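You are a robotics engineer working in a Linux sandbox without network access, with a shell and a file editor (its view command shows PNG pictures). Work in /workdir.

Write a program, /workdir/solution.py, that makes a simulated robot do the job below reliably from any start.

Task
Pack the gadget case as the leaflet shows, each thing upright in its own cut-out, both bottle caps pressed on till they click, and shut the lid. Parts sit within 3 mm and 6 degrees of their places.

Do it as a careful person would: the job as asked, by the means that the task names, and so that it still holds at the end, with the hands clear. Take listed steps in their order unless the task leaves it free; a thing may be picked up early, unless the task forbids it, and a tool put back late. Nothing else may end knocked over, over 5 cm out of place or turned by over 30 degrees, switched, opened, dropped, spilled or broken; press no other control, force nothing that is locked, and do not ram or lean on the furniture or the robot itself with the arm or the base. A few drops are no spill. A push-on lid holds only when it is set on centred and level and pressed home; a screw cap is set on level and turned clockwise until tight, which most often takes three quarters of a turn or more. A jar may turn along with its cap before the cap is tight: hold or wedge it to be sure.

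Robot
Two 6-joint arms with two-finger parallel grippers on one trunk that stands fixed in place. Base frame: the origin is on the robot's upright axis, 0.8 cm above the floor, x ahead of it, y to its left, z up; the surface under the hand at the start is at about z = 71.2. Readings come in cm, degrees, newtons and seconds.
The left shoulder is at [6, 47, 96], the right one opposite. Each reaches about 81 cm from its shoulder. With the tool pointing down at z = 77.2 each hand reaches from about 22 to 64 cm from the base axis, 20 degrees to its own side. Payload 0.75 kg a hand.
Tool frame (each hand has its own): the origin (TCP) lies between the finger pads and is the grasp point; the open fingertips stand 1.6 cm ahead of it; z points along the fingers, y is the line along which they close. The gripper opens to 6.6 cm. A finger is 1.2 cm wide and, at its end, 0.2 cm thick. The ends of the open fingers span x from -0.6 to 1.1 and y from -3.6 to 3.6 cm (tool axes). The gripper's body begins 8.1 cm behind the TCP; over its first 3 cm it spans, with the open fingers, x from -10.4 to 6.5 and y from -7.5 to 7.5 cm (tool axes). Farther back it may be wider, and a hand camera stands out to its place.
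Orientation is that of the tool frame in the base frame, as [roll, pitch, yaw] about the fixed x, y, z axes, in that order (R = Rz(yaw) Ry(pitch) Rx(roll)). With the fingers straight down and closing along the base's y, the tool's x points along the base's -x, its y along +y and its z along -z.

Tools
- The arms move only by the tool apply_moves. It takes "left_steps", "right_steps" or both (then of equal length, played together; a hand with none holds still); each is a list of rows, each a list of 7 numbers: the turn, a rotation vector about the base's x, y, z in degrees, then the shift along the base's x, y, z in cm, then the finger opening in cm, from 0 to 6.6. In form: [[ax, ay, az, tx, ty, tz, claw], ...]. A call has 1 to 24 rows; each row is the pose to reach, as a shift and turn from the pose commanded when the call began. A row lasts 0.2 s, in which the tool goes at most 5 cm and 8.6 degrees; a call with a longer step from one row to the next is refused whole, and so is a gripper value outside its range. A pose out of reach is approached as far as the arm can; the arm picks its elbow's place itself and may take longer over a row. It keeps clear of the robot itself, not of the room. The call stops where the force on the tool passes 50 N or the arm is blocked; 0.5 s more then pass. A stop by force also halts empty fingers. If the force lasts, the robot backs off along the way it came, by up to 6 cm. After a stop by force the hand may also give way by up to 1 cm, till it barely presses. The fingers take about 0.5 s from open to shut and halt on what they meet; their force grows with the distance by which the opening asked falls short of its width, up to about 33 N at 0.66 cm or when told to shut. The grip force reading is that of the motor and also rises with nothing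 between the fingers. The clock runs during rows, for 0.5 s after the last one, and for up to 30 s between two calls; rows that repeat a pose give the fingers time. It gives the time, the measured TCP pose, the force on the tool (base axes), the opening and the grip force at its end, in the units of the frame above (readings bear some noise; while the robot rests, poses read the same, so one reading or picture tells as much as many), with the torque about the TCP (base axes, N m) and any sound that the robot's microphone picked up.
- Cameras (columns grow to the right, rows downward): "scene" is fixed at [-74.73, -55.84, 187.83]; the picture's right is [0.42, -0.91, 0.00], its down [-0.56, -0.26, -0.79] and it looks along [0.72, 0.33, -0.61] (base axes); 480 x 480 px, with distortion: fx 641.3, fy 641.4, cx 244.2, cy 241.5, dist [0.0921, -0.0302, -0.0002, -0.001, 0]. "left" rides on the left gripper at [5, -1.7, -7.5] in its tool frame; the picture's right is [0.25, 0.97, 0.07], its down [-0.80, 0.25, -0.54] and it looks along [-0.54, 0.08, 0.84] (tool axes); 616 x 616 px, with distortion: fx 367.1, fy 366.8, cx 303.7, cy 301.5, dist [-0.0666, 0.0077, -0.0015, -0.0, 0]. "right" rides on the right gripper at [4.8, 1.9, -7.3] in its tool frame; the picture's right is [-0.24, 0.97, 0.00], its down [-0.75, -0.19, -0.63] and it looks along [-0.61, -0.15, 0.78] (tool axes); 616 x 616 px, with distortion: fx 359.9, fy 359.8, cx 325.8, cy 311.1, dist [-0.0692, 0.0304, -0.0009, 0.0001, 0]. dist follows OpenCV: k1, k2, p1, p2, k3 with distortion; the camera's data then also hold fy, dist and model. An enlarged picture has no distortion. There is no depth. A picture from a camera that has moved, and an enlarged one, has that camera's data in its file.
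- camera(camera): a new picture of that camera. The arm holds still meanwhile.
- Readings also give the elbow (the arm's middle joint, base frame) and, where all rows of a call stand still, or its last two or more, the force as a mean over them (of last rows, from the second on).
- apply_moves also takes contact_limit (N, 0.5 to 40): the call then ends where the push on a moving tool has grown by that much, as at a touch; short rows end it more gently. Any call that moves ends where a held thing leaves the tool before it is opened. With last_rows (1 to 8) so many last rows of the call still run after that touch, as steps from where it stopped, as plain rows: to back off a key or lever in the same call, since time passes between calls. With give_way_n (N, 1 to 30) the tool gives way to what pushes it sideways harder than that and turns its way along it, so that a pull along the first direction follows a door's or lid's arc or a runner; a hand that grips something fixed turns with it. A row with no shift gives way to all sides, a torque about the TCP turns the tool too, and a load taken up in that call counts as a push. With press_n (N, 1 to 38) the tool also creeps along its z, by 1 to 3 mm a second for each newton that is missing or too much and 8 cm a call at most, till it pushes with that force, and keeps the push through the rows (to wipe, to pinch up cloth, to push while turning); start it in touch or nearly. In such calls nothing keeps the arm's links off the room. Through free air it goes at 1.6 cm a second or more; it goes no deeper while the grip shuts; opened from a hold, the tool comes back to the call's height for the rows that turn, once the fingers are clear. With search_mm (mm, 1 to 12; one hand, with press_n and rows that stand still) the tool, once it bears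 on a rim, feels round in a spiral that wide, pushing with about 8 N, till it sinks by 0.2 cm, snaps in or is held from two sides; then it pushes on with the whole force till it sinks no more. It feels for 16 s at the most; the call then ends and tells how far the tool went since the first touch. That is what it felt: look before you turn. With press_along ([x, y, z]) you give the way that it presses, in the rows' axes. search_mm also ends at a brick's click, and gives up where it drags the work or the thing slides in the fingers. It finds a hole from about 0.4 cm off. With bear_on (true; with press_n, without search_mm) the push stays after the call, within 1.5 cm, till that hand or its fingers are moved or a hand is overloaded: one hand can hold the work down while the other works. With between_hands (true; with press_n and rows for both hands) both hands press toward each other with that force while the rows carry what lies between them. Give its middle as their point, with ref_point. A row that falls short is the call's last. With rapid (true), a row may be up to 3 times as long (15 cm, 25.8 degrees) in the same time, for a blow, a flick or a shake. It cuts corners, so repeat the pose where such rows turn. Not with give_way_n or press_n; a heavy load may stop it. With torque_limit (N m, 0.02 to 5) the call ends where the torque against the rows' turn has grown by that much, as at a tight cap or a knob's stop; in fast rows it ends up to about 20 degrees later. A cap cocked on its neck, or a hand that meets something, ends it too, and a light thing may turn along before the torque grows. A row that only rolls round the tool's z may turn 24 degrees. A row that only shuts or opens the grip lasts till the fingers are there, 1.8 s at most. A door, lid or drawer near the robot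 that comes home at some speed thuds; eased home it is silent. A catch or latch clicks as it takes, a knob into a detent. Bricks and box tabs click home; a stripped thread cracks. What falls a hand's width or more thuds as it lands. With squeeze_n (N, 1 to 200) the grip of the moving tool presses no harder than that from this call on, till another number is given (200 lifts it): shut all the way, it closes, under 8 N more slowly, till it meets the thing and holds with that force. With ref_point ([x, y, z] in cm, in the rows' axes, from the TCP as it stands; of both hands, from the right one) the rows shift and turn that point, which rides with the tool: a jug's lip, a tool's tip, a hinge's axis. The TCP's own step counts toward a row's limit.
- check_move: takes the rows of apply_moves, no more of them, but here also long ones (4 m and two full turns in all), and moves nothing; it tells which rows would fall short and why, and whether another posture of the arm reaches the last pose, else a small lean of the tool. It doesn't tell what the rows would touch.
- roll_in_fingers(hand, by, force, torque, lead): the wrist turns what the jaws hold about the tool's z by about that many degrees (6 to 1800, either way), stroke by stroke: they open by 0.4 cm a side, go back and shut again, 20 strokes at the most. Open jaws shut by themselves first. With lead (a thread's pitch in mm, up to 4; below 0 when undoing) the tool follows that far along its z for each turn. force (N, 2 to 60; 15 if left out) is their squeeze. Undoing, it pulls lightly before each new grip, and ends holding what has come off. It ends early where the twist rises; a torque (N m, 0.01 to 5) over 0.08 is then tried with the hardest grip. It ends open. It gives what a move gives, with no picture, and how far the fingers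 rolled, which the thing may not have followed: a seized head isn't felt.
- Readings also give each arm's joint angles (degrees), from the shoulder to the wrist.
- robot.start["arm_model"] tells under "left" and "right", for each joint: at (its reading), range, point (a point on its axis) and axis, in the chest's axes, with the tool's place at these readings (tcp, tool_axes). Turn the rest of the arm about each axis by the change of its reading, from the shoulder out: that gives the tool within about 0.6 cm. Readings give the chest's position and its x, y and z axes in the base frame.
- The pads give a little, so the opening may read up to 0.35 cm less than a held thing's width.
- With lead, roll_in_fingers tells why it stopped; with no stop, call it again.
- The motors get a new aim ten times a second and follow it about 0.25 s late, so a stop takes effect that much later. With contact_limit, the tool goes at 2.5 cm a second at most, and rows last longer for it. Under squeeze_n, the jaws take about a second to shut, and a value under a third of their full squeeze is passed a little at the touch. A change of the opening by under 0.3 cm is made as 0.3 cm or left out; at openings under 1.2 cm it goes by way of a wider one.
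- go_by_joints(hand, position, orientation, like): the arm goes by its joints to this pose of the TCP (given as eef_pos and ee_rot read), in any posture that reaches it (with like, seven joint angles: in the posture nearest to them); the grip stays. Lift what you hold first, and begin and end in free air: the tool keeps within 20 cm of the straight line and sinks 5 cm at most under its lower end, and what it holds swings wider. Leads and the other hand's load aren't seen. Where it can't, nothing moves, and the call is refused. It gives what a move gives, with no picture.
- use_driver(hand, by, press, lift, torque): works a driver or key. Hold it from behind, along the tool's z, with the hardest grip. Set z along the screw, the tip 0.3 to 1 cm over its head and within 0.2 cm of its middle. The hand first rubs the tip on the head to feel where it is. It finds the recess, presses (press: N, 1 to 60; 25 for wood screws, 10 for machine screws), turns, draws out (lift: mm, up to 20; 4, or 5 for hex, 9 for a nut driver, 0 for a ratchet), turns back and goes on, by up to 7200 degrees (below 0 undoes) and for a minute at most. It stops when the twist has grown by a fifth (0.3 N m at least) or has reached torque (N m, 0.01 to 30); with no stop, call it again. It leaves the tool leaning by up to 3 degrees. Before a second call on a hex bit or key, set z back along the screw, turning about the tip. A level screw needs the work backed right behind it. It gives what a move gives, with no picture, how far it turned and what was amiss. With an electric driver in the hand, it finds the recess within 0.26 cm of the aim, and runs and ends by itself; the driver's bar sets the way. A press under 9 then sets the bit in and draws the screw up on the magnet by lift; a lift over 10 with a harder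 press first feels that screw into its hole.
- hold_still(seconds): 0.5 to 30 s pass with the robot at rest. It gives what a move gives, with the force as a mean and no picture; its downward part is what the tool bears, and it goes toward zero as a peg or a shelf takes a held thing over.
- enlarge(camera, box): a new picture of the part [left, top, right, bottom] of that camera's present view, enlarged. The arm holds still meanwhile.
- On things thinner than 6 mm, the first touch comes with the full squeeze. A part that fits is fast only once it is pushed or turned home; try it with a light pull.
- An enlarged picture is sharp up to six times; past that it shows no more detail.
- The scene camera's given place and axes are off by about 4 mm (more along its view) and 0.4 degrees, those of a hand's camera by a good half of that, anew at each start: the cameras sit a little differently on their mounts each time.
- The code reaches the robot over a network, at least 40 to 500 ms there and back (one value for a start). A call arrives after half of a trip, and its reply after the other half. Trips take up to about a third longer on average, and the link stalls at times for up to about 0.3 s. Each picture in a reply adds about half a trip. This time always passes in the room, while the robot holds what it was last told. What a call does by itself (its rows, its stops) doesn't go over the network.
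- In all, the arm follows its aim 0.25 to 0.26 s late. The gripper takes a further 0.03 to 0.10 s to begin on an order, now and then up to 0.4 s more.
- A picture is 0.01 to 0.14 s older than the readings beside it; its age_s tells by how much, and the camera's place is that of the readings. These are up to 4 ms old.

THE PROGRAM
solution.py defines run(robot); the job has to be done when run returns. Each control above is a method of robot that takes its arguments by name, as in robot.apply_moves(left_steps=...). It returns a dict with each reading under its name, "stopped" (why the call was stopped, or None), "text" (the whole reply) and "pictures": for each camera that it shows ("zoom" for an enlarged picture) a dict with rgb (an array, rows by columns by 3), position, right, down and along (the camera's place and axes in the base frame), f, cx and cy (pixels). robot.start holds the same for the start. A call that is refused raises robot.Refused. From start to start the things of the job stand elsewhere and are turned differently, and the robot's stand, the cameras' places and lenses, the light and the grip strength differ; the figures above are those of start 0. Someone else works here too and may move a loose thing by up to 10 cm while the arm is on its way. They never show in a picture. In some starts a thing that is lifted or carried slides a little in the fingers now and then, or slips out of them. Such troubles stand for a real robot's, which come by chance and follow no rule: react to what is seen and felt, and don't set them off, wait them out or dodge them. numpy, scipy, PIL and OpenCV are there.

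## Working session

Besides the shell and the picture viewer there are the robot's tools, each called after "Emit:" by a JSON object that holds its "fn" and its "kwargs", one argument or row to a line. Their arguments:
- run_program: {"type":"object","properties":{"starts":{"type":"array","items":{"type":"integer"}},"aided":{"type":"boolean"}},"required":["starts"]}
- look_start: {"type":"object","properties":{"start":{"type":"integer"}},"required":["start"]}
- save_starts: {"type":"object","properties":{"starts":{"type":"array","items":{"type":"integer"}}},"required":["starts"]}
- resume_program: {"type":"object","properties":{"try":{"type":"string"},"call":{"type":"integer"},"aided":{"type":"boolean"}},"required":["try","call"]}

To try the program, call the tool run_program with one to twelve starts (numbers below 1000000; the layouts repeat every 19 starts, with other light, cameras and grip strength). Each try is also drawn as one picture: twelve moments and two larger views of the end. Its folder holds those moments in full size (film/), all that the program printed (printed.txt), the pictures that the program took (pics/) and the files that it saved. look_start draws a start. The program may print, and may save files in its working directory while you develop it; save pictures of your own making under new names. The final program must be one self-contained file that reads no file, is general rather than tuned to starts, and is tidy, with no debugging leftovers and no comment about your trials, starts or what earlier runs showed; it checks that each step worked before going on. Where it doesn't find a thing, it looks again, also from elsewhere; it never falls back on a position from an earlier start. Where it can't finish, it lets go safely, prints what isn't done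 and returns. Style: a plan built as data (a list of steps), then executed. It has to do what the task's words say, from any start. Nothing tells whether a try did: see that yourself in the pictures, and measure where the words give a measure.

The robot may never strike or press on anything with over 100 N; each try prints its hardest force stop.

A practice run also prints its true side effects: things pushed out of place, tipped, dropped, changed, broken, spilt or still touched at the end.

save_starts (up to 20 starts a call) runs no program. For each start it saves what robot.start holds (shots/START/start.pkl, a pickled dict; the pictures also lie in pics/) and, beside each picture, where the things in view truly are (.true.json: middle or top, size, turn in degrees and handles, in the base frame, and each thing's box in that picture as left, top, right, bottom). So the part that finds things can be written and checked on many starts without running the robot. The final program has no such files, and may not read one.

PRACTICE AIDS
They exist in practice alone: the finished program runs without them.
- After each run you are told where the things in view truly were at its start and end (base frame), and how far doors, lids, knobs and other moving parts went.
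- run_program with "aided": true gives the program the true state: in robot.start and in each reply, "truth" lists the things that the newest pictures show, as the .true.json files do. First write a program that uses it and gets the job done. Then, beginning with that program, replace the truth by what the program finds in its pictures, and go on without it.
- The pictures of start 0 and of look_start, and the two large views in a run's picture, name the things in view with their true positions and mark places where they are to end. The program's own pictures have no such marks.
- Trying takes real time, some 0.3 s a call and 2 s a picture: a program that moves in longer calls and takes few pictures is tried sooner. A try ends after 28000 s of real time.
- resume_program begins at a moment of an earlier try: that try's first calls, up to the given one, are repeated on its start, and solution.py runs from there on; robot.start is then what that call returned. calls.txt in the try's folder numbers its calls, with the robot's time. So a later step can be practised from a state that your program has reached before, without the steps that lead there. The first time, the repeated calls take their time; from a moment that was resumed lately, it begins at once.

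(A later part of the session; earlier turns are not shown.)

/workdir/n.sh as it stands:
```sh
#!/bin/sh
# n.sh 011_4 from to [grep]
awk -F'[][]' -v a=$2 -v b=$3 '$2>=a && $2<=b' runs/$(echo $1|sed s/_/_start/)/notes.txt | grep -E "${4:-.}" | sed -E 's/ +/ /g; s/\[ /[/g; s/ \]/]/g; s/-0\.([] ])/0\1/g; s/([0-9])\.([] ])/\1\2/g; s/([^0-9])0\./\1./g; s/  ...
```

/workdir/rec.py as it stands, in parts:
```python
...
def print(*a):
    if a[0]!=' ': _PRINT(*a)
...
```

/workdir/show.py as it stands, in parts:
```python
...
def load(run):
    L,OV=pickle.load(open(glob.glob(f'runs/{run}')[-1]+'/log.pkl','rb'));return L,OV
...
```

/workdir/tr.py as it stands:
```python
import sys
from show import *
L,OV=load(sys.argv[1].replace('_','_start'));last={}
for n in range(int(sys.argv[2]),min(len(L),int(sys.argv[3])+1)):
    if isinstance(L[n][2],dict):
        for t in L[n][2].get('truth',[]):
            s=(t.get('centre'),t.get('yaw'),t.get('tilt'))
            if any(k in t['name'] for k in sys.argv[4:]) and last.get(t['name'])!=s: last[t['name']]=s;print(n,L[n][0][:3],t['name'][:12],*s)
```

```bash
cd /workdir && cat src/b_bodies.py; cat rec.py; cat show.py
```

```text
# ---------------------------------------------------------------- the things' shapes

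# side: +1 where the outside of the line is the lighter, -1 where it is the darker, else 0.
# owners: solids that cannot hide the line. through: openings that the sight must pass.
Line = namedtuple("Line", "loop side weight owners through", defaults=(0, 1., (), ()))
Edges = namedtuple("Edges", "points directions side weight")
# What tells which way round a thing is: light (+1) or dark (-1) ink on its top, or on its side at z.
Mark = namedtuple("Mark", "text ink x height width z", defaults=(None,))


class Stop(namedtuple("Stop", "holder local depth")):
    """A place to set something down, in a holder's unscaled frame or the room's, and its depth."""

    @property
    def pose(self):
        if self.holder is None:
            return self.local
        return self.holder.pose @ pose(*self.local[:3, 3] * (Body.scale - 1)) @ self.local


class Body:
    """A rigid shape with its origin in the middle of its foot. All share one scale."""

    scale = 0.96
    spacing = 0.35
    cut_outs, is_soft, has_fallen = (), False, False
    # The turns that leave the outline about as it is, what speaks for each, and the one believed.
    alike, votes, choice = FACES[:1], 0, 0

    def __init__(self, name, solids, creases=()):
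        self.name, self.solids, self.creases = name, solids, creases
        self.points = np.concatenate([solid.points for solid in solids])
        self.size = np.ptp(self.points, axis=0)
        self.parent = self.local = self.last_place = self.seat = None
        self.contents, self.has_clicked = [], False

    @property
    def pose(self):
        if self.is_packed:
            return self.seat.pose
        return self.local if self.parent is None else self.parent.pose @ self.local

    def put(self, frame, parent=None):
        """Notes where the body is (None: unknown) and what it rides on."""
        if self.local is not None:
            self.last_place = self.pose
        self.parent = parent
        self.local = frame if parent is None else inv(parent.pose) @ frame

    @property
    def is_packed(self):
        return self.seat is not None and self.local is self.seat.local

    @property
    def is_stuck(self):
        """Whether it stands part of the way down into its seat."""
        x, y, z = (inv(self.seat.pose) @ self.pose)[:3, 3]
        return not self.is_held and math.hypot(x, y) < 0.3 and 0 < z < self.seat.depth - 0.4

    @property
    def is_held(self):
        return isinstance(self.parent, Arm)

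    def belongs(self, holder, place, depth):
        self.seat = Stop(holder, pose(*place), depth)
        holder.contents.append(self)

    def note_seat(self):
        """Counts the body as packed if it has sunk into its seat all round, the right way round."""
        if self.seat.holder.local is not None:
            off = inv(self.seat.pose) @ self.pose
            foot = moved(off, ring(self.size, 0, 0))[:, 2]
            askew = min(abs((heading(off) - yaw + 180) % 360 - 180) for yaw in self.same)
            if (norm(off[:2, 3]) < 0.45 and max(askew, lean(off)) < 10
                    and max(abs(foot) if self.is_soft else foot) < 0.45):
                self.parent, self.local = self.seat.holder, self.seat.local

    def family(self):
        """The body and all that is packed in it."""
        return [self] + [kin for thing in self.contents if thing.is_packed for kin in thing.family()]

    @property
    def middle(self):
        return self.at(self.size * (0, 0, 0.5))

    def sized(self, frame):
        return frame * (self.scale, self.scale, self.scale, 1)

    def at(self, points):
        """Where points of the unscaled shape are in the room."""
        return moved(self.sized(self.pose), points)

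    def ways_round(self, frame):
        """The poses that give about the same outline as this one."""
        middle = pose(z=self.size[2] * self.scale / 2)
        return np.array([frame @ middle @ inv(self.alike[self.choice]) @ turn @ inv(middle)
                         for turn in self.alike if self.has_fallen or turn[2, 2] > 0.5])

    def lines(self, eye):
        return ([Line(solid.silhouette(eye), owners=[solid]) for solid in self.solids]
                + [Line(loop, weight=0.3) for loop in self.creases])

    def edges(self, frame, eye, others=()):
        """Points on the lines that show from the eye when the body stands at the frame."""
        own_eye = moved(inv(self.sized(frame)), eye)
        lines = self.lines(own_eye)
        samples = [along(line.loop, self.spacing) for line in lines]
        points, directions = (np.concatenate(column) for column in zip(*samples))
        source = np.repeat(range(len(lines)), [len(p) for p, _ in samples])
        shown = np.ones(len(points), bool)
        for k, line in enumerate(lines):
            for opening in line.through:
                shown[source == k] &= opening.hides(own_eye, 2 * samples[k][0] - own_eye, 0.005)
        for solid in self.solids:
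            owned = np.array([solid in line.owners for line in lines])[source]
            shown &= owned | ~solid.hides(own_eye, points, -0.04)
        for other in others:
            back = inv(other.sized(other.pose))
            for solid in other.solids:
                there = moved(back @ self.sized(frame), points[shown])
                shown[shown] = ~solid.hides(moved(back, eye), there, 0.03)
        side, weight = np.array([(line.side, line.weight) for line in lines])[source[shown]].T
        return Edges(points[shown] * self.scale, directions[shown], side, weight)


class Thing(Body):
    """Something to pack. Its axes are those of the case when it is packed.

    same: the turns about its upright axis that make no difference."""

    def __init__(self, name, colour, solids, crease=None, mark=None, same=(0,)):
        super().__init__(name, solids, [] if crease is None else [crease])
        self.colour, self.mark, self.same, self.is_round = colour, mark, same, len(same) > 4
        self.handle = max(solids, key=lambda solid: np.ptp(solid.points[:, 0]))
        turns = [FACES[0], FACES[5]] if self.is_round else [
            pose(yaw=yaw) @ face for face in FACES for yaw in range(0, 360, 90)]
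        self.alike = [turn for turn in turns if abs(abs(moved(turn, self.size)) - self.size).max() < 0.25]


def box_thing(name, colour, size, radius, *more, **details):
    crease = ring(size, radius, size[2] - 0.22 * radius, inset=0.22 * radius)
    return Thing(name, colour, [pebble(size, 0, size[2], radius), *more], crease, **details)


def round_thing(name, colour, top, *solids, mark=None):
    crease = ring((top[0], top[0]), top[0], top[1])
    return Thing(name, colour, list(solids), crease, mark, range(0, 360, 15))


class CutOut:
    """A light-floored hole with a bevelled mouth in a slab of dark foam."""

    def __init__(self, thing, foam, x, y, floor):
        self.thing, self.foam, self.place = thing, foam, np.array([x, y, floor])
        self.top = foam.points[:, 2].max()
        radius, play = (thing.size[0] / 2, 0.055) if thing.is_round else (-1, 0.07)
        self.rings = [ring(thing.size, radius, z, (x, y), -wider) for z, wider in
                      ((floor, play), (self.top - 0.27, play), (self.top, play + 0.18))]
        self.openings = [Solid(loop) for loop in self.rings]

    def lines(self):
        light = [Line(loop, -1, 1., [self.foam], self.openings[:k] + self.openings[k + 1:])
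                 for k, loop in enumerate(self.rings)]
        return light + [Line(self.rings[1], 0, 0.15, [self.foam], self.openings[2:]),
                        Line(self.rings[2], 0, 0.15, [self.foam])]


class Holder(Body):
    """A dark body with cut-outs: the case or its insert."""

    spacing = 0.45
    colour, mark, same, is_round = None, None, (0,), False

    def __init__(self, name, hull, solids, creases, cut_outs, handle=None):
        super().__init__(name, solids, creases)
        self.hull, self.cut_outs, self.handle, self.is_soft = hull, cut_outs, handle, bool(handle)
        for cut_out in cut_outs:
            cut_out.thing.belongs(self, cut_out.place, cut_out.top - cut_out.place[2])

    def lines(self, eye):
        lines = [Line(self.hull.silhouette(eye), int(self.parent is None), 0.6, self.solids)]
        lines += [Line(loop, weight=0.2) for loop in self.creases]
        if self.handle:
            lines.append(Line(self.handle.silhouette(eye), owners=[self.handle]))
        for cut_out in self.cut_outs:
            if not cut_out.thing.is_packed:
                lines += cut_out.lines()
        return lines

    def edges(self, frame, eye, others=()):
        """Its own edges and those of all that is packed in it."""
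        family = self.family()
        if len(family) == 1:
            edges = super().edges(frame, eye, others)
            if not self.is_held:
                return edges
            # A grip on the tab squashes all of the foam along the line between the pads.
            true = abs(edges.directions @ self.local[1, :3]) > 0.95
            return Edges(*(column[true] for column in edges))
        eye, parts = moved(self.pose @ inv(frame), eye), []
        for body in family:
            rest = [other for other in dict.fromkeys((*family, *others)) if other is not body]
            edges, inside = Body.edges(body, body.pose, eye, rest), inv(self.pose) @ body.pose
            parts.append((moved(inside, edges.points), edges.directions @ inside[:3, :3].T,
                          edges.side, edges.weight * (1 if body is self else 0.4)))
        return Edges(*map(np.concatenate, zip(*parts)))


class Lid(Body):
    """The case's lid, its origin on the hinge. It has a light lining and a pull tab."""

    spacing = 0.6
    HINGE = np.array([9.76, 0, 5.03])

    def __init__(self):
        size, at = (19.2, 26.8), (-9.6, 0)
        self.hull = prism(size, 0.82, [(0.3, 0), (0, 0.3), (0, 3.55), (0.25, 3.8)], at)
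        self.tab = block((1.3, 4.9), 0.3, 0.9, (-19.8, 0))
        walls = [block((0.34, 26), 0.1, 3.5, (x, 0)) for x in (-0.2, -19)]
        walls += [block((18.4, 0.34), 0.1, 3.5, (-9.6, y)) for y in (-13.2, 13.2)]
        super().__init__("lid", [self.tab, block((18.7, 26.3), 3.5, 3.8, at)] + walls)
        self.lining, self.mouth = ring((16.87, 24.49), 0, 3.46, at), ring(size, 0.82, 0, at, 0.25)
        self.angle = None

    def lines(self, eye):
        return [Line(self.hull.silhouette(eye), 1, 0.5, self.solids[1:]),
                Line(self.tab.silhouette(eye), 0, 1., [self.tab]),
                Line(self.lining[::-1], -1, 1., self.solids if eye[2] < 0 else (), [Solid(self.mouth)])]

    def opened(self, case, angle):
        return case.pose @ pose(*self.HINGE * self.scale, pitch=angle)

    def turn_to(self, case, angle):
        self.angle = angle
        self.put(self.opened(case, angle), case)


class Shell(Body):
    """The dark outline that the case has together with its lid at an angle."""

    spacing, colour = 0.6, None

    def __init__(self, case, lid, angle):
        super().__init__("shell", [case.hull])
        self.parts = [(case.hull, np.eye(4)), (lid.hull, inv(pose(*lid.HINGE, pitch=angle)))]

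    def edges(self, frame, eye, others=()):
        eye, outlines = moved(inv(self.sized(frame)), eye), []
        for (hull, into_hull), (other, into_other) in (self.parts, self.parts[::-1]):
            points, directions = along(moved(inv(into_hull), hull.silhouette(moved(into_hull, eye))), self.spacing)
            outer = ~other.hides(moved(into_other, eye), moved(into_other, 3 * points - 2 * eye), 0)
            outlines.append((points[outer] * self.scale, directions[outer], *np.ones((2, outer.sum()))))
        return Edges(*map(np.concatenate, zip(*outlines)))


class Tray(Body):
    """A tray, with a fence beyond its outer side that stands for the room's other things."""

    scale = 1.
    FLOOR, RIM = 0.27, 0.9

    def __init__(self, frame, length, width, side):
        rims = [block((0.3, width), 0, self.RIM, (x * length / 2, 0)) for x in (-1, 1)]
        rims += [block((length, 0.3), 0, self.RIM, (0, y * width / 2)) for y in (-1, 1)]
        fence = block((40, 10), 0, 18, (8, side * (width / 2 + 10.5)))
        fence.certainty = 0.05
        super().__init__("tray", [block((length, width), 0, self.FLOOR), *rims, fence])
        self.put(frame)


def make_things():
    mouse = prism((8.4, 5.2), 2.03, [(0, 0), (0, 1.88), (0.3, 2.3), (1.2, 2.67), (2.2, 2.8)])
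    things = [
        box_thing("battery bank", (47, 138, 144), (8.4, 4.2, 2.4), 0.5,
                  mark=Mark("5000", 1, 1.23, 1.13, 3.2)),
        box_thing("folding charger", (220, 217, 220), (5.8, 3.6, 2.6), 0.4,
                  mark=Mark("30 W", -1, 0.9, 0.85, 2.7)),
        box_thing("fast charger", (190, 155, 52), (4.2, 2.8, 2.6), 0.43,
                  mark=Mark("20 W", -1, 0.63, 0.68, 2.15)),
        Thing("mouse", (142, 140, 145), [mouse], mark=Mark("|", -1, 1.82, 1.4, 0.45)),
        round_thing("cologne", (140, 90, 43), (3, 4.97),
                    drum(3, 0, 5.28, (0.27, 0.3)), drum(1.2, 5.28, 6.5, (0.17, 0.35))),
        round_thing("lip balm", (182, 130, 142), (1.9, 6.5), drum(1.9, 0, 6.6, (0.05, 0.05)),
                    mark=Mark("_", -1, 0, 0.07, 0.8, 4.62)),
        box_thing("adaptor", (69, 143, 79), (3.2, 3.2, 5.2), 0.31,
                  mark=Mark("* *", -1, 0, 0.8, 2), same=(0, 180)),
        round_thing("flashlight", (141, 50, 45), (2.23, 6.8),
                    drum(2.4, 0, 5.28), drum(2.7, 5.28, 6.8), mark=Mark(".", 1, 0, 2.23, 2.23)),
        box_thing("mist bottle", (66, 74, 125), (2.2, 3.6, 4.97), 0.3,
                  drum(1.2, 4.97, 6.2, (0.17, 0.35)), same=(0, 180)),
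        box_thing("earbud case", (132, 101, 168), (5.8, 4.4, 2.4), 0.93,
                  mark=Mark("_", -1, 1.2, 0.1, 2.4)),
        box_thing("card reader", (208, 208, 206), (5.6, 2.2, 2), 0.2,
                  mark=Mark("CARD", -1, 0.13, 0.48, 1.68)),
        round_thing("cable reel", (221, 212, 190), (4.4, 1.97),
                    drum(4.4, 0, 2.1, (0.13, 0.13)), drum(1.77, 2.1, 2.25),
                    mark=Mark(".", -1, 0, 1.77, 1.77)),
        box_thing("mint tin", (137, 85, 64), (5, 3, 2), 0.42,
                  mark=Mark("MINTS", 1, 0.73, 0.65, 2.35)),
        round_thing("gold cap", (155, 118, 46), (1.92, 1.7), drum(2.2, 0, 1.7, (0.14, 0.14))),
        round_thing("blue cap", (50, 67, 132), (1.62, 1.7), drum(1.9, 0, 1.7, (0.14, 0.14)))]
    return {thing.name: thing for thing in things}


def make_case(things):
    size = (19.2, 26.8)
    front, back = block((10.1, 26.1), 0, 1.58, (-4.2, 0)), block((8.1, 26.1), 0, 2.77, (5.2, 0))
    divider = block((0.36, 26), 0, 4.51, (0.98, 0))
    walls = [block((0.34, 25.6), 0, 4.85, (x, 0)) for x in (-9.39, 9.39)]
    walls += [block((18, 0.34), 0, 4.85, (0, y)) for y in (-13.19, 13.19)]
    posts = [block((1.1, 1.1), 0, 3.72, at) for at in product((-8.65, 0.15), (-12.5, 12.5))]
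    rows = [(front, -4.19, {"battery bank": 8.85, "folding charger": 2.91,
                            "fast charger": -2.33, "mouse": -8.37}),
            (back, 5.21, {"cologne": 9.99, "lip balm": 5.085, "adaptor": 0.285,
                         "flashlight": -4.89, "mist bottle": -9.81})]
    cut_outs = [CutOut(things[name], foam, x, y, 0.4)
                for foam, x, row in rows for name, y in row.items()]
    creases = [ring((0.36, 26), 0, 4.51, (0.98, 0)), ring(size, 0.82, 4.92, inset=0.32)]
    hull = prism(size, 0.82, [(0, 0.13), (0, 4.56), (0.3, 4.9)])
    return Holder("case", hull, [front, back, divider] + walls + posts, creases, cut_outs)


def make_insert(things):
    foam = block((9.82, 25.83), 0.3, 1.1)
    tab = pebble((5, 1), 1, 4, 0.35, (0, 0.08))
    row = {"earbud case": 9.23, "card reader": 3.96, "cable reel": -4.6, "mint tin": -10.18}
    cut_outs = [CutOut(things[name], foam, 0, y, 0.3) for name, y in row.items()]
    return Holder("insert", foam, [foam, tab], [], cut_outs, tab)


class Fingers(Body):
    """The two fingers in the tool's frame: their tips, then their roots."""

    scale, spacing = 1., 0.15
    TIP, PAD, HALF_END = np.array([(0.36, 0, 1.55), (0.33, 0, 0.95), (0.48, 0.16, 0)])
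    # Cross-sections: z, the span in x, the span outward from the opening.
    TIPS = [(1.55, (-0.12, 0.84), (0, 0.16)), (-3, (-1.72, 1.78), (0.43, 2.09))]
    ROOTS = [(-2.2, (-1.6, 1.9), (0.25, 1.85)), (-4, (-2.2, 3.3), (0.4, 2.5)),
             (-5.8, (-2.6, 3.1), (0.55, 2.7)), (-8, (-1.8, 2), (0.7, 2.6))]

    def __init__(self, opening):
        super().__init__("fingers", [
            Solid([(x, side * (opening / 2 + y), z) for z, xs, ys in part for x in xs for y in ys])
            for part in (self.TIPS, self.ROOTS) for side in (1, -1)])

    def lines(self, eye):
        return [Line(tip.silhouette(eye), 1, 1., self.solids) for tip in self.solids[:2]]

    def edges(self, frame, eye, others=()):
        edges = super().edges(frame, eye, others)
        return Edges(*(column[edges.points[:, 2] > -0.9] for column in edges))


# ======== development recorder (not part of the final program)
import pickle as _pk, time as _time, traceback as _tb
np.set_printoptions(suppress=True);_LOG=[];_NOTES=[];_OV={}
def note(*a):
    _NOTES.append('[%d] '%(len(_LOG)-1)+' '.join(str(np.round(x,2)) if isinstance(x,(np.ndarray,float,np.floating)) else str(x) for x in a))
class _Rec:
    def __init__(s,r): s._r=r;s.start=_RESUME or r.start;s.Refused=r.Refused;s._add('start',{},s.start)
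    def _add(s,name,kw,r):
        d=dict(r);d['pictures']={c:{**{k:v for k,v in p.items() if k!='rgb'},'png':cv2.imencode('.png',p['rgb'])[1]} for c,p in r.get('pictures',{}).items()}
        _LOG.append((name,kw,d))
        snd=[l for l in r['text'].split('\n') if l.lower().startswith(('sound','heard')) or 'thud' in l or 'click' in l or 'out of reach' in l] if name!='start' else []
        if snd or r.get('stopped'): note('REPLY',r.get('stopped'),snd)
    def __getattr__(s,name):
        def call(**kw):
            try: r=getattr(s._r,name)(**kw)
            except s._r.Refused as e: _LOG.append((name,kw,str(e)));note('REFUSED',name,e);raise
            s._add(name,kw,r);return r
        return call
_look=Arm.look;_fit=View.fit;_run=run
def _look2(s):
    v=_look(s);v.n=len(_LOG)-1;return v
def _fit2(s,body,guess,cov,others=(),*a,**k):
    f=_fit(s,body,guess,cov,others,*a,**k);d=untwist(inv(guess)@f.pose);n=getattr(s,'n',0)
    note('   fit v%d'%n,body.name,'m%.2f s%.0f'%(f.match,f.seen),(f.pose-guess)[:3,3],np.degrees(d[3:]).round(1))
    e=body.edges(f.pose,s.eye,others);_OV.setdefault(n,[]).append((body.name,f.match,np.float32(s.project(f.pose,e.points)),f.pose,guess,s.camera,Body.scale));return f
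def _wrap(cls,name,before=None,after=None):
    f=getattr(cls,name)
    def g(*a,**k):
        if before: before(*a,**k)
        r=f(*a,**k)
        if after: after(r,*a,**k)
        return r
    setattr(cls,name,g)
import sys as _sys
def _followed(r,a,path,push=0):
    W=a.true_frames(path[-1])[6];p=a.load.local[:3,3] if a.load else Fingers.TIP;R=_LOG[-1][2]
    note(' ',_sys._getframe(2).f_code.co_name[:2],a.name[0],'miss',moved(a.pose,p)-moved(W,p),np.degrees(untwist(a.pose@inv(W))[3:]).round(1),'F',np.round(R[a.name+'_wrist_force']),'w',a.opening,*(['push',push] if push else []))
_wrap(Arm,'follow',after=_followed)
_wrap(Arm,'bear_down',after=lambda r,a,p:note('  bd',a.name[0],'F',np.round(a.force),'push',p))
_wrap(Arm,'grip',after=lambda r,a,*x,**k:note('  grip',a.claw,'->',a.opening,_LOG[-1][2][a.name+'_grasp_force']))
_wrap(Packer,'pick_up',before=lambda s,t,g:note('PICK',t.name,g.arm.name,t.pose[:3,3],'w',g.width,'tool z',(t.pose@g.tool)[:3,2],'x',(t.pose@g.tool)[:3,0]))
_wrap(Packer,'set_down',before=lambda s,t,st:note('PUT',t.name,st.holder and st.holder.name,st.local[:3,3],round(heading(st.local)),'depth',st.depth))
def _checkpoint(s,name=''):
    arms=s.scene.arms;r=arms[0].robot
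    for a in arms: a.robot=None
    _STATES[len(_LOG)-1]=(name,_pk.dumps((Body.scale,s.scene.calibration.values,[(a.mount,a.errors,a.aim,a.claw) for a in arms],[(t.pose,*np.ptp(t.solids[0].points,axis=0)[:2],np.sign(t.solids[-1].points[0,1])) for t in s.scene.trays],s.scene.lid.angle,{b.name:(b.pose,b.is_packed,b.has_clicked) for b in s.scene.bodies()})))
    for a in arms: a.robot=r
    note('STEP',name)
_STATES={};_TROUBLES=[]
_wrap(Packer,'persist',before=lambda s,*a:_checkpoint(s,_sys._getframe(2).f_code.co_name))
_PRINT=print
def print(*a):
    if a[0]!=' ': _PRINT(*a)
_wrap(Lid,'turn_to',after=lambda r,s,c,a:note('LID',a))
_wrap(Packer,'press',before=lambda s,b,*a:note('PRESS',b.name))
def _trouble(s,*a): Exception.__init__(s,*a);note('TROUBLE',*a);_TROUBLES.append('%d %s'%(len(_LOG)-1,a[0]))
Trouble.__init__=_trouble
def resume(run,n):
    global _RESUME
    L,_=_pk.load(open(f'/workdir/runs/{run}/log.pkl','rb'));st=_pk.loads(_pk.load(open(f'/workdir/runs/{run}/states.pkl','rb'))[n][1])
    while 'left_eef_pos' not in L[n][2]: n-=1
    _RESUME={**L[n][2],'pictures':{c:{**p,'rgb':cv2.imdecode(p['png'],1)} for c,p in L[0][2]['pictures'].items()}};del L
    def restore(s):
        S=s.scene;Body.scale,v,A,S.trays,S.lid.angle,B=st;S.calibration.values=v[:62];S.trays=[Tray(*t) for t in S.trays]
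        for a,x in zip(S.arms,A): a.mount,a.errors,a.aim,a.claw=x
        S.case.put(B['case'][0]);S.lid.put(B['lid'][0],S.case)
        for k,t in S.things.items():
            if k in B:
                t.put(B[k][0]);t.has_clicked=B[k][2] if len(B[k])>2 else k=='gold cap'
                if B[k][1]: t.parent,t.local=t.seat.holder,t.seat.local
    PLAN[0]=(restore,)
_RESUME=None
_wrap(Arm,'zoom',after=lambda v,*a:setattr(v,'n',len(_LOG)-1))
_wrap(Scene,'examine',before=lambda s,t:note('EXAMINE',t.name,t.pose[:3,3]),after=lambda r,s,t:note('EXAMINED',t.local is not None and (t.pose[:3,3].round(2),round(lean(t.pose)),round(heading(t.pose)),t.is_packed),t.votes))
_wrap(Scene,'search',before=lambda s,t:note('SEARCH',t.name))
Arm.look=_look2;View.fit=_fit2
def run(robot):
    t0=_time.time();c0=_time.process_time()
    try: _run(_Rec(robot))
    except Trouble: pass
    except Exception: print(_tb.format_exc()[-200:]);note(_tb.format_exc())
    print(' | '.join(_TROUBLES)[:700]);_pk.dump(_STATES,open('states.pkl','wb'))
    print('calls',len(_LOG),'pics',sum(l[0]=='camera' for l in _LOG),'real %.0f cpu %.0f mem %d'%(_time.time()-t0,_time.process_time()-c0,__import__('resource').getrusage(0).ru_maxrss/1000))
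    _pk.dump((_LOG,_OV),open('log.pkl','wb'));open('notes.txt','w').write('\n'.join(_NOTES)+'\n')
# show.py RUN n1 n2 .. [s=400] [c=3] [z=name]  : recorded pictures with their fits
import sys
from dev import *
def load(run):
    L,OV=pickle.load(open(glob.glob(f'runs/{run}')[-1]+'/log.pkl','rb'));return L,OV
def picture(L,n):
    p=dict(list(L[n][2]['pictures'].values())[0]);p['rgb']=cv2.imdecode(p['png'],1);return p
def overlay(L,OV,n,size=400,zoom=None):
    v=View(picture(L,n),np.eye(4));c=np.array(v.rgb.shape[:2])/2;h=c[0];F=OV.get(n,[])
    best={}
    for f in F:
        if f[0] not in best or f[1]>=best[f[0]][1]: best[f[0]]=f
    for f in best.values():
        if zoom and zoom in f[0] and len(f[2]): u=f[2].clip(0,len(v.rgb));c=(u.min(0)+u.max(0))/2;h=np.ptp(u,axis=0).max()*.9+10
    k=size/2/h;M=np.array([[-k,0,k*c[0]+size/2],[0,-k,k*c[1]+size/2]])
    im=cv2.warpAffine((255*(v.rgb/255)**.75).astype(np.uint8),M,(size,size),flags=cv2.INTER_CUBIC)
    for f in best.values():
        for u in f[2]@M[:,:2].T+M[:,2]:
            if abs(u).max()<1e4: cv2.circle(im,tuple((u*16).astype(int)),9,(0,255,0) if f[1]>.5 else (255,0,0),-1,cv2.LINE_AA,4)
    return lab(im,f'{n}{L[n][1]["camera"][0]}')
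if __name__=='__main__':
    kw=dict(a.split('=') for a in sys.argv[1:] if '=' in a);ims=[]
    for a in sys.argv[1:]:
        if '=' in a: continue
        if '_' in a: L,OV=load(a.replace('_','_start'));continue
        lo,hi=(a.split('-')*2)[:2]
        ims+=[overlay(L,OV,n,int(kw.get('s',400)),kw.get('z')) for n in range(int(lo),min(int(hi)+1,len(L))) if L[n][0] in('camera','enlarge') and isinstance(L[n][2],dict)]
    mont(ims,int(kw.get('c',3)),'tmp/a.png')
```

```bash
cd /workdir && rm -f tmp/*.png; python show.py 025_39 353 362 364 375 382 384 s=380 c=3; python tr.py 025_start39 347 400 insert case 2>&1 | tail -20; python - <<'E'
import pickle
L,_=pickle.load(open('/workdir/runs/025_start39/log.pkl','rb'))
for n in (365,366,367,368):
    print(n,L[n][0],{k:(v if k!='right_steps' else (len(v),v[0],v[-1])) for k,v in L[n][1].items()})
    print(L[n][2]['text'][-700:] if n>=366 else '')
E
```

```text
Traceback (most recent call last):
  File "/workdir/tr.py", line 3, in <module>
    L,OV=load(sys.argv[1].replace('_','_start'));last={}
         ~~~~^^^^^^^^^^^^^^^^^^^^^^^^^^^^^^^^^^^
  File "/workdir/show.py", line 5, in load
    L,OV=pickle.load(open(glob.glob(f'runs/{run}')[-1]+'/log.pkl','rb'));return L,OV
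                          ~~~~~~~~~~~~~~~~~~~~~~~~^^^^
IndexError: list index out of range
365 apply_moves {'right_steps': (10, [0.11037, -0.1907, -0.22832, -0.04426, 0.1212, -0.00342, 0.0], [-0.07717, 0.09472, 0.55109, -0.4372, 0.26848, -2.43721, 0.0])}

366 apply_moves {'right_steps': (24, [0.52117, -0.37161, -0.4936, 0.60553, -0.02937, 0.41443, 0.0], [0.38603, -0.53401, -0.45585, 0.21709, 0.24108, 0.41206, 0.0])}
, 103.93]
left_ee_rot: [179.8, 0.0, -179.9]
left_wrist_force: [4.0, -1.6, 2.3]
left_torque: [-0.07, -0.09, -0.05]
left_grip_width: 0.0
left_grasp_force: 20.9
left_joint angles: [14.1, -28.9, 0.0, 121.3, -0.2, 87.7, 14.2]
left_elbow: [-3.0, 49.29, 125.1]
right_eef_pos: [39.23, 0.64, 78.36]
right_ee_rot: [-179.3, -1.9, 96.0]
right_wrist_force: [-7.5, -12.4, 2.5]
right_torque: [0.07, 0.11, 0.05]
right_grip_width: 4.18
right_grasp_force: 5.8
right_joint angles: [54.5, 59.1, 0.0, 46.2, 1.8, 73.7, 137.9]
right_elbow: [22.7, -23.51, 106.32]
right joints allow a turn about the tool's z of: [30.0, -310.0]
chest position: [0.0, 0.0, 96.0]
chest axes: [[1.0, 0.0, 0.0], [0.0, 1.0, 0.0], [0.0, 0.0, 1.0]]
367 apply_moves {'right_steps': (4, [-0.0, 0.0, -0.0, 0.0, 0.0, 0.0, 6.18], [-0.0, 0.0, -0.0, 0.0, 0.0, 0.0, 6.18]), 'squeeze_n': 200}
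49.29, 125.1]
right_eef_pos: [39.16, 0.87, 78.65]
right_ee_rot: [-179.7, -1.9, 95.9]
right_wrist_force: [1.6, 3.3, -0.3]
right_mean force: [-8.32, -15.41, 11.39]
right_torque: [0.09, -0.01, -0.07]
right_grip_width: 6.18
right_grasp_force: 0.1
right_joint angles: [54.8, 59.1, 0.0, 45.7, 1.5, 73.9, 138.5]
right_elbow: [22.6, -23.49, 106.3]
right joints allow a turn about the tool's z of: [30.0, -310.0]
chest position: [0.0, 0.0, 96.0]
chest axes: [[1.0, 0.0, 0.0], [0.0, 1.0, 0.0], [0.0, 0.0, 1.0]]
stops so far: 1, the hardest at 121 N
stopped in row 2 (right hand): the force on the tool passed its limit at 121 N (the readings are from after the stop); the commanded pose is now the measured one
368 go_by_joints {'hand': 'right', 'position': [39.16, 0.8699999999999964, 80.15], 'like': [54.7832922040324, 57.901345526905445, 0.0, 45.16808737279571, 1.5225361395066002, 75.70105863727146, 138.518090425213], 'orientation': [-179.69999999999996, -1.8999999999999837, 95.89999999999999]}

left_eef_pos: [26.03, 42.05, 103.93]
left_ee_rot: [179.8, 0.0, -179.9]
left_wrist_force: [1.3, 0.4, 0.5]
left_torque: [0.0, 0.07, -0.02]
left_grip_width: 0.0
left_grasp_force: 20.3
left_joint angles: [14.1, -29.0, 0.0, 121.3, -0.2, 87.7, 14.2]
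left_elbow: [-3.0, 49.29, 125.1]
right_eef_pos: [38.83, 0.41, 78.63]
right_ee_rot: [-178.6, -0.6, 96.0]
right_wrist_force: [-3.0, -3.8, -0.3]
right_torque: [-0.02, -0.06, -0.03]
right_grip_width: 6.18
right_grasp_force: 0.0
right_joint angles: [54.8, 59.2, 0.0, 45.7, 1.5, 75.6, 138.4]
right_elbow: [22.6, -23.49, 106.3]
chest position: [0.0, 0.0, 96.0]
chest axes: [[1.0, 0.0, 0.0], [0.0, 1.0, 0.0], [0.0, 0.0, 1.0]]
stops so far: 1, the hardest at 121 N
```

View /workdir/tmp/a.png

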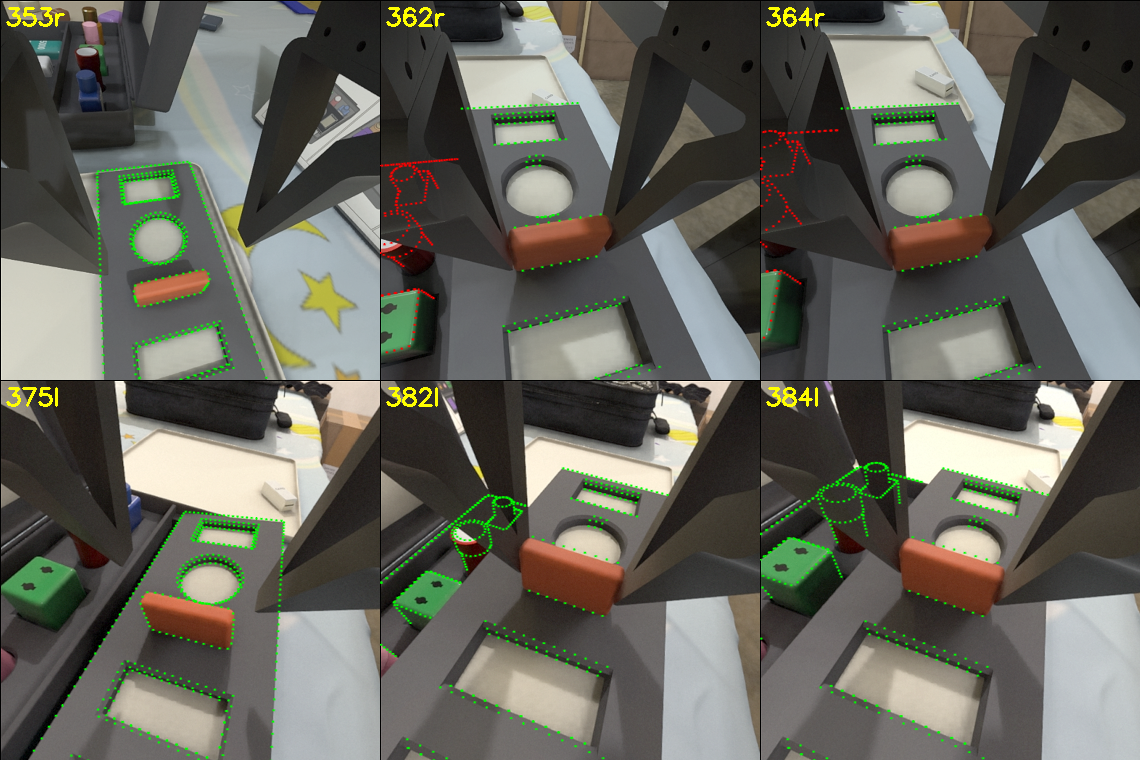

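```bash
cd /workdir && python tr.py 025_39 330 700 insert case 2>&1 | tail -30; ./n.sh 025_39 385 400 | cut -c1-200; ./n.sh 025_39 470 720 'TROUBLE\|STEP\|LID\|REPLY\|PICK\|PUT\|PRESS' | cut -c1-200
```

```text
546 app foam insert [38.5, 2.6, 82.3] -88.0 0
547 cam foam insert [38.5, 2.5, 82.3] -88.0 0
548 app foam insert [39.3, 3.2, 79.3] -85.0 0
550 app foam insert [39.6, 3.3, 77.8] -85.0 6
551 app gadget case [43.5, 3.6, 73.7] -85.0 0
551 app foam insert [39.3, 3.2, 77.6] -85.0 2
552 app gadget case [43.7, 3.6, 73.7] -85.0 0
552 app foam insert [38.7, 3.1, 77.3] -84.0 12
563 app foam insert [38.7, 3.2, 77.3] -84.0 12
564 app foam insert [38.5, 3.3, 83.3] -84.0 13
565 app foam insert [39.3, 3.3, 82.3] -85.0 0
567 app foam insert [39.6, 3.4, 78.9] -85.0 0
569 app foam insert [39.7, 3.3, 76.9] -85.0 0
570 app gadget case [43.7, 3.7, 73.7] -85.0 0
570 app foam insert [39.7, 3.2, 76.9] -85.0 0
571 app foam insert [39.6, 3.3, 76.9] -85.0 0
580 app earbud case [49.8, 27.2, 72.9] 144.0 0
581 app earbud case [49.7, 27.2, 81.7] 144.0 0
582 app earbud case [44.8, 19.5, 81.6] -150.0 0
583 app earbud case [38.6, 12.3, 81.8] -84.0 0
584 cam earbud case [38.7, 12.3, 81.8] -84.0 0
585 app earbud case [39.0, 12.1, 78.5] -85.0 1
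587 app foam insert [39.6, 3.4, 76.9] -85.0 0
587 app earbud case [38.7, 12.3, 76.5] -85.0 1
588 app earbud case [38.7, 12.3, 76.5] -85.0 0
626 app earbud case [38.7, 12.2, 76.5] -85.0 0
644 app earbud case [38.7, 12.3, 76.5] -85.0 0
699 app gadget case [44.9, 3.3, 73.7] -88.0 0
699 app foam insert [40.8, 3.3, 76.9] -88.0 0
699 app earbud case [40.4, 12.1, 76.5] -88.0 0
[385] gl l [-.02 -.11 .16] [-.2 -.2 .2] F [2 -1 3] w 4.25 push .7
[386] st l [0 -.08 -.09] [0 .2 .4] F [6 -9 -2] w 4.25 push .7
[387] grip 6.25 -> 6.25 .1
[388] pa l [.04 .06 .05] [.1 0 .2] F [-1 0 -4] w 6.25
[389] case m.46 s44 [.06 .05 -.04] [.1 0 -.1]
[389] case m.47 s44 [-.29 .11 .01] [.1 0 0]
[389] insert m.32 s104 [-.11 -.13 .19] [.2 .5 .2]
[389] insert m.79 s103 [-.93 -.19 .41] [-.3 10.1 0]
[389] EXAMINE insert [39.63 2.34 75.31]
[390] pa l [.11 -.01 .19] [-.1 -.1 -.2] F [1 1 -4] w 6.6
[391] pa l [-.06 .03 .09] [.1 -.2 0] F [2 0 -4] w 6.6
[392] case m.66 s112 [-.04 -.04 -.07] [-.1 .1 .1]
[392] case m.69 s112 [-.06 -.03 -.09] [.1 .7 .1]
[394] pa l [.1 -.02 .23] [-.2 -.1 .2] F [1 -1 -2] w 6.6
[395] case m.65 s118 [-.3 -.14 .01] [-.2 .3 .1]
[395] case m.66 s118 [-.3 -.14 .01] [-.3 0 .1]
[397] pa l [-.1 -.02 .02] [-.3 .2 -.1] F [8 -10 2] w 6.6
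[398] case m.48 s121 [.03 -.13 -.08] [-.1 0 .1]
[398] case m.49 s122 [.03 -.13 -.13] [0 .1 .1]
[399] insert m.77 s153 [-.03 -.03 .07] [.2 .2 .1]
[399] insert m.72 s141 [.3 .03 .01] [-.1 -.3 -.1]
[399] insert m.73 s149 [.01 .02 .05] [-.3 0 0]
[399] insert m.77 s154 [-.14 -.04 .01] [.2 .2 .1]
[399] insert m.72 s141 [.2 .02 -.04] [0 -.2 -.1]
[399] insert m.73 s149 [-.08 .01 .01] [-.2 .1 0]
[399] EXAMINED (array([38.78, 2.21, 75.87]), 10, 4, False) [1.44]
[399] PICK insert left [38.78 2.21 75.87] w 4.83 tool z [-.17 -.01 -.98] x [-.06 1 0]
[400] pa l [-.06 .04 .07] [-.2 -.1 -.2] F [-6 10 0] w 5.9
```

```bash
cd /workdir && for r in runs/02[3-5]_start*; do echo $r; grep -A14 'PUT insert' $r/notes.txt | grep -v 'fit.*insert' | grep 'case m\|gl \|st \|grip' | tail -8 | cut -c1-130; done 2>/dev/null | tail -90
```

```text
[473]    fit v473 case m0.00 s0 [0. 0. 0.] [ 0.  0. -0.]
[474]   gl l miss [ 0.08 -0.12  0.46] [-0.4 -0.2  0.1] F [-2.  2.  6.] w 4.42 push 1
[475]   st l miss [ 0.01  0.06 -0.04] [ 0.1 -0.1  0. ] F [  8. -12.  -2.] w 4.45 push 1.0
runs/023_start29
[401]    fit v401 case m0.65 s9 [-0.1  -0.14 -0.02] [-0.2  0.1 -0.1]
[401]    fit v401 case m0.69 s9 [-0.12 -0.22  0.04] [-0.1 -0.1  1.2]
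[403]    fit v403 case m0.64 s2 [-0.07 -0.11  0.01] [-0.1  0.1 -0.1]
[403]    fit v403 case m0.62 s2 [-0.12 -0.11 -0.03] [0.  0.  0.3]
[404]   gl r miss [ 0.08 -0.11  0.32] [ 0.1 -0.4 -0.1] F [ 0. -2.  5.] w 4.21 push 1
[405]   st r miss [-0.07 -0.15 -0.11] [-0.2  0.2  0.1] F [-7. -7.  0.] w 4.14 push 1.0
runs/023_start30
[382]   gl r miss [0.09 0.16 0.27] [ 0.2 -0.3  0.2] F [2. 2. 5.] w 0.72 push 1
[383]   grip 2.72 -> 2.72 0.0
[398]    fit v398 case m0.79 s5 [-0.14  0.13  0.01] [0.2 0.1 0.1]
[398]    fit v398 case m0.82 s4 [-0.14  0.1   0.03] [-0.   0.   0.2]
[400]    fit v400 case m0.00 s0 [0. 0. 0.] [ 0.  0. -0.]
[400]    fit v400 case m0.00 s0 [0. 0. 0.] [ 0.  0. -0.]
[401]   gl l miss [ 0.05 -0.04  0.14] [-0.3 -0.2 -0.2] F [-1.  0.  3.] w 4.31 push 1
[402]   st l miss [-0.01  0.1  -0.1 ] [ 0.3  0.1 -0.1] F [ 8. -9. -3.] w 4.33 push 1.0
runs/023_start31
runs/023_start33
[382]    fit v382 case m0.70 s5 [ 0.09  0.03 -0.05] [-0.  -0.1  0. ]
[382]    fit v382 case m0.81 s5 [ 0.14 -0.04 -0.15] [-0.   0.   0.5]
[384]    fit v384 case m0.00 s0 [0. 0. 0.] [ 0.  0. -0.]
[384]    fit v384 case m0.00 s0 [0. 0. 0.] [ 0.  0. -0.]
[385]   gl r miss [ 0.05 -0.07  0.31] [-0.3 -0.  -0.2] F [-2. -2.  6.] w 4.3 push 1
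runs/024_start27
[35]    fit v35 case m0.84 s6 [ 0.02 -0.21  0.01] [-0.2 -0.  -0.1]
[35]    fit v35 case m0.90 s6 [-0.01 -0.25  0.04] [ 0.1 -0.   0.3]
[37]    fit v37 case m0.62 s4 [ 0.01 -0.19  0.01] [-0.1 -0.  -0.2]
[37]    fit v37 case m0.77 s4 [-0.12 -0.24  0.07] [ 0.1 -0.  -0.6]
[38]   gl r miss [ 0.15 -0.03  0.4 ] [ 0.4 -0.3 -0. ] F [1. 2. 7.] w 4.29 push 0.7
runs/025_start32
[390]    fit v390 case m0.78 s9 [-0.16  0.08  0.06] [0.1 0.1 0.1]
[390]    fit v390 case m0.80 s9 [-0.18  0.09  0.09] [ 0. -0. -0.]
[392]    fit v392 case m0.69 s2 [-0.09  0.07 -0.02] [0.1 0.1 0.1]
[392]    fit v392 case m0.72 s2 [-0.22  0.07 -0.01] [-0.  0.  0.]
[393]   gl r miss [-0.09 -0.07  0.05] [-0.2  0.2 -0. ] F [-2. -3.  4.] w 4.42 push 0.7
runs/025_start34
[442]   gl r miss [0.04 0.04 0.34] [-0.1 -0.3 -0.1] F [-8. -3.  9.] w 0.7 push 0.7
[443]   grip 2.7 -> 2.73 0.3
[459]   gl r miss [-0.04 -0.08  0.38] [-0.1 -0.  -0.1] F [-4. -1. 11.] w 0.86 push 0.7
[460]   grip 2.86 -> 2.85 0.0
[477]   gl r miss [-0.02 -0.01  0.2 ] [-0.2 -0.2  0. ] F [-5. -2.  5.] w 4.45 push 0.7
[478]   grip 6.45 -> 6.44 0.1
[496]   gl r miss [-0.04  0.05  0.35] [-0.   0.   0.2] F [-9. -4.  8.] w 4.45 push 0.7
[497]   grip 6.45 -> 6.44 0.1
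runs/025_start35
[451]   gl r miss [0.12 0.08 0.36] [ 0.4 -0.2 -0.3] F [3. 3. 9.] w 0.74 push 0.7
[452]   grip 2.74 -> 2.75 0.0
[467]    fit v467 case m0.60 s4 [-0.22 -0.14 -0.06] [-0.1  0.3 -0.1]
[467]    fit v467 case m0.76 s4 [-0.29 -0.02  0.  ] [-0.   0.  -2.1]
[469]    fit v469 case m0.00 s0 [0. 0. 0.] [0. 0. 0.]
[469]    fit v469 case m0.00 s0 [0. 0. 0.] [0. 0. 0.]
[470]   gl l miss [-0.15 -0.04  0.02] [-0.1  0.3  0.1] F [-1. -0.  3.] w 4.38 push 0.7
[471]   st l miss [-0.09  0.1  -0.11] [ 0.2 -0.  -0.1] F [ 8. -8. -2.] w 4.42 push 0.7
runs/025_start36
[422]    fit v422 case m0.69 s14 [ 0.06 -0.03 -0.05] [-0.  -0.  -0.2]
[422]    fit v422 case m0.73 s14 [ 0.06  0.04 -0.08] [-0.1 -0.  -0.9]
[424]    fit v424 case m0.70 s10 [-0.06 -0.03 -0.05] [-0.1  0.1 -0. ]
[424]    fit v424 case m0.73 s10 [-0.03  0.03 -0.07] [-0.   0.  -0.5]
[425]   gl r miss [ 0.13 -0.04  0.17] [ 0.  -0.  -0.1] F [-4. -6.  4.] w 4.33 push 0.7
runs/025_start37
runs/025_start38
[409]   grip 6.39 -> 6.38 0.0
[432]    fit v432 case m0.80 s13 [ 0.06  0.16 -0.05] [0.2 0.1 0.1]
[432]    fit v432 case m0.81 s13 [ 0.09  0.15 -0.08] [ 0.   0.1 -0.1]
[434]    fit v434 case m0.76 s7 [-0.    0.   -0.04] [ 0.1  0.  -0.1]
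[434]    fit v434 case m0.79 s7 [ 0.01  0.01 -0.05] [ 0.1  0.  -0.3]
[435]   gl l miss [-0.06 -0.02  0.1 ] [-0.3 -0.2  0.2] F [ 3. -4.  5.] w 4.37 push 0.7
[436]   st l miss [ 0.07 -0.12  0.06] [-0.1 -0.1  0.1] F [ 11. -11.  -1.] w 4.37 push 0.7
[437]   grip 6.37 -> 6.36 0.0
runs/025_start39
[551]   st l miss [-0.1   0.12 -0.15] [ 0.5  0.4 -0.1] F [  7. -12.  -3.] w 4.07 push 0.7
[566]    fit v566 case m0.71 s15 [ 0.24  0.23 -0.04] [ 0.2 -0.2  0.3]
[566]    fit v566 case m0.77 s15 [ 0.37  0.17 -0.17] [0.1 0.  0.9]
[568]    fit v568 case m0.75 s9 [-0.06  0.05 -0.05] [0.1 0.1 0. ]
[568]    fit v568 case m0.76 s9 [-0.01  0.01 -0.09] [0.  0.  0.2]
[569]   gl l miss [0.   0.02 0.16] [-0.3  0.3  0.2] F [ 0. -0.  5.] w 4.11 push 0.7
[570]   st l miss [-0.06 -0.07  0.12] [ 0.2  0.1 -0.3] F [ 6. -9. -2.] w 4.14 push 0.7
[571]   grip 6.14 -> 6.12 0.0
runs/025_start40
[437]   gl r miss [ 0.09 -0.    0.35] [ 0.3 -0.  -0.2] F [ 1. -1.  6.] w 0.77 push 0.7
[438]   grip 2.77 -> 2.78 0.0
[454]    fit v454 case m0.58 s17 [ 0.11 -0.09  0.04] [-0.1 -0.2  0.1]
[454]    fit v454 case m0.59 s17 [ 0.09 -0.13  0.06] [-0.1 -0.1  0.5]
[456]    fit v456 case m0.54 s7 [-0.03  0.04 -0.02] [0. 0. 0.]
[456]    fit v456 case m0.55 s7 [-0.05  0.18 -0.02] [-0.   0.   0.9]
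[457]   gl l miss [ 0.05 -0.03  0.29] [-0.  -0.2  0.1] F [ 1. -2.  6.] w 4.22 push 0.7
[458]   st l miss [-0.08  0.05  0.09] [0.3 0.5 0. ] F [ 1. -1. -3.] w 4.22 push 0.7
```

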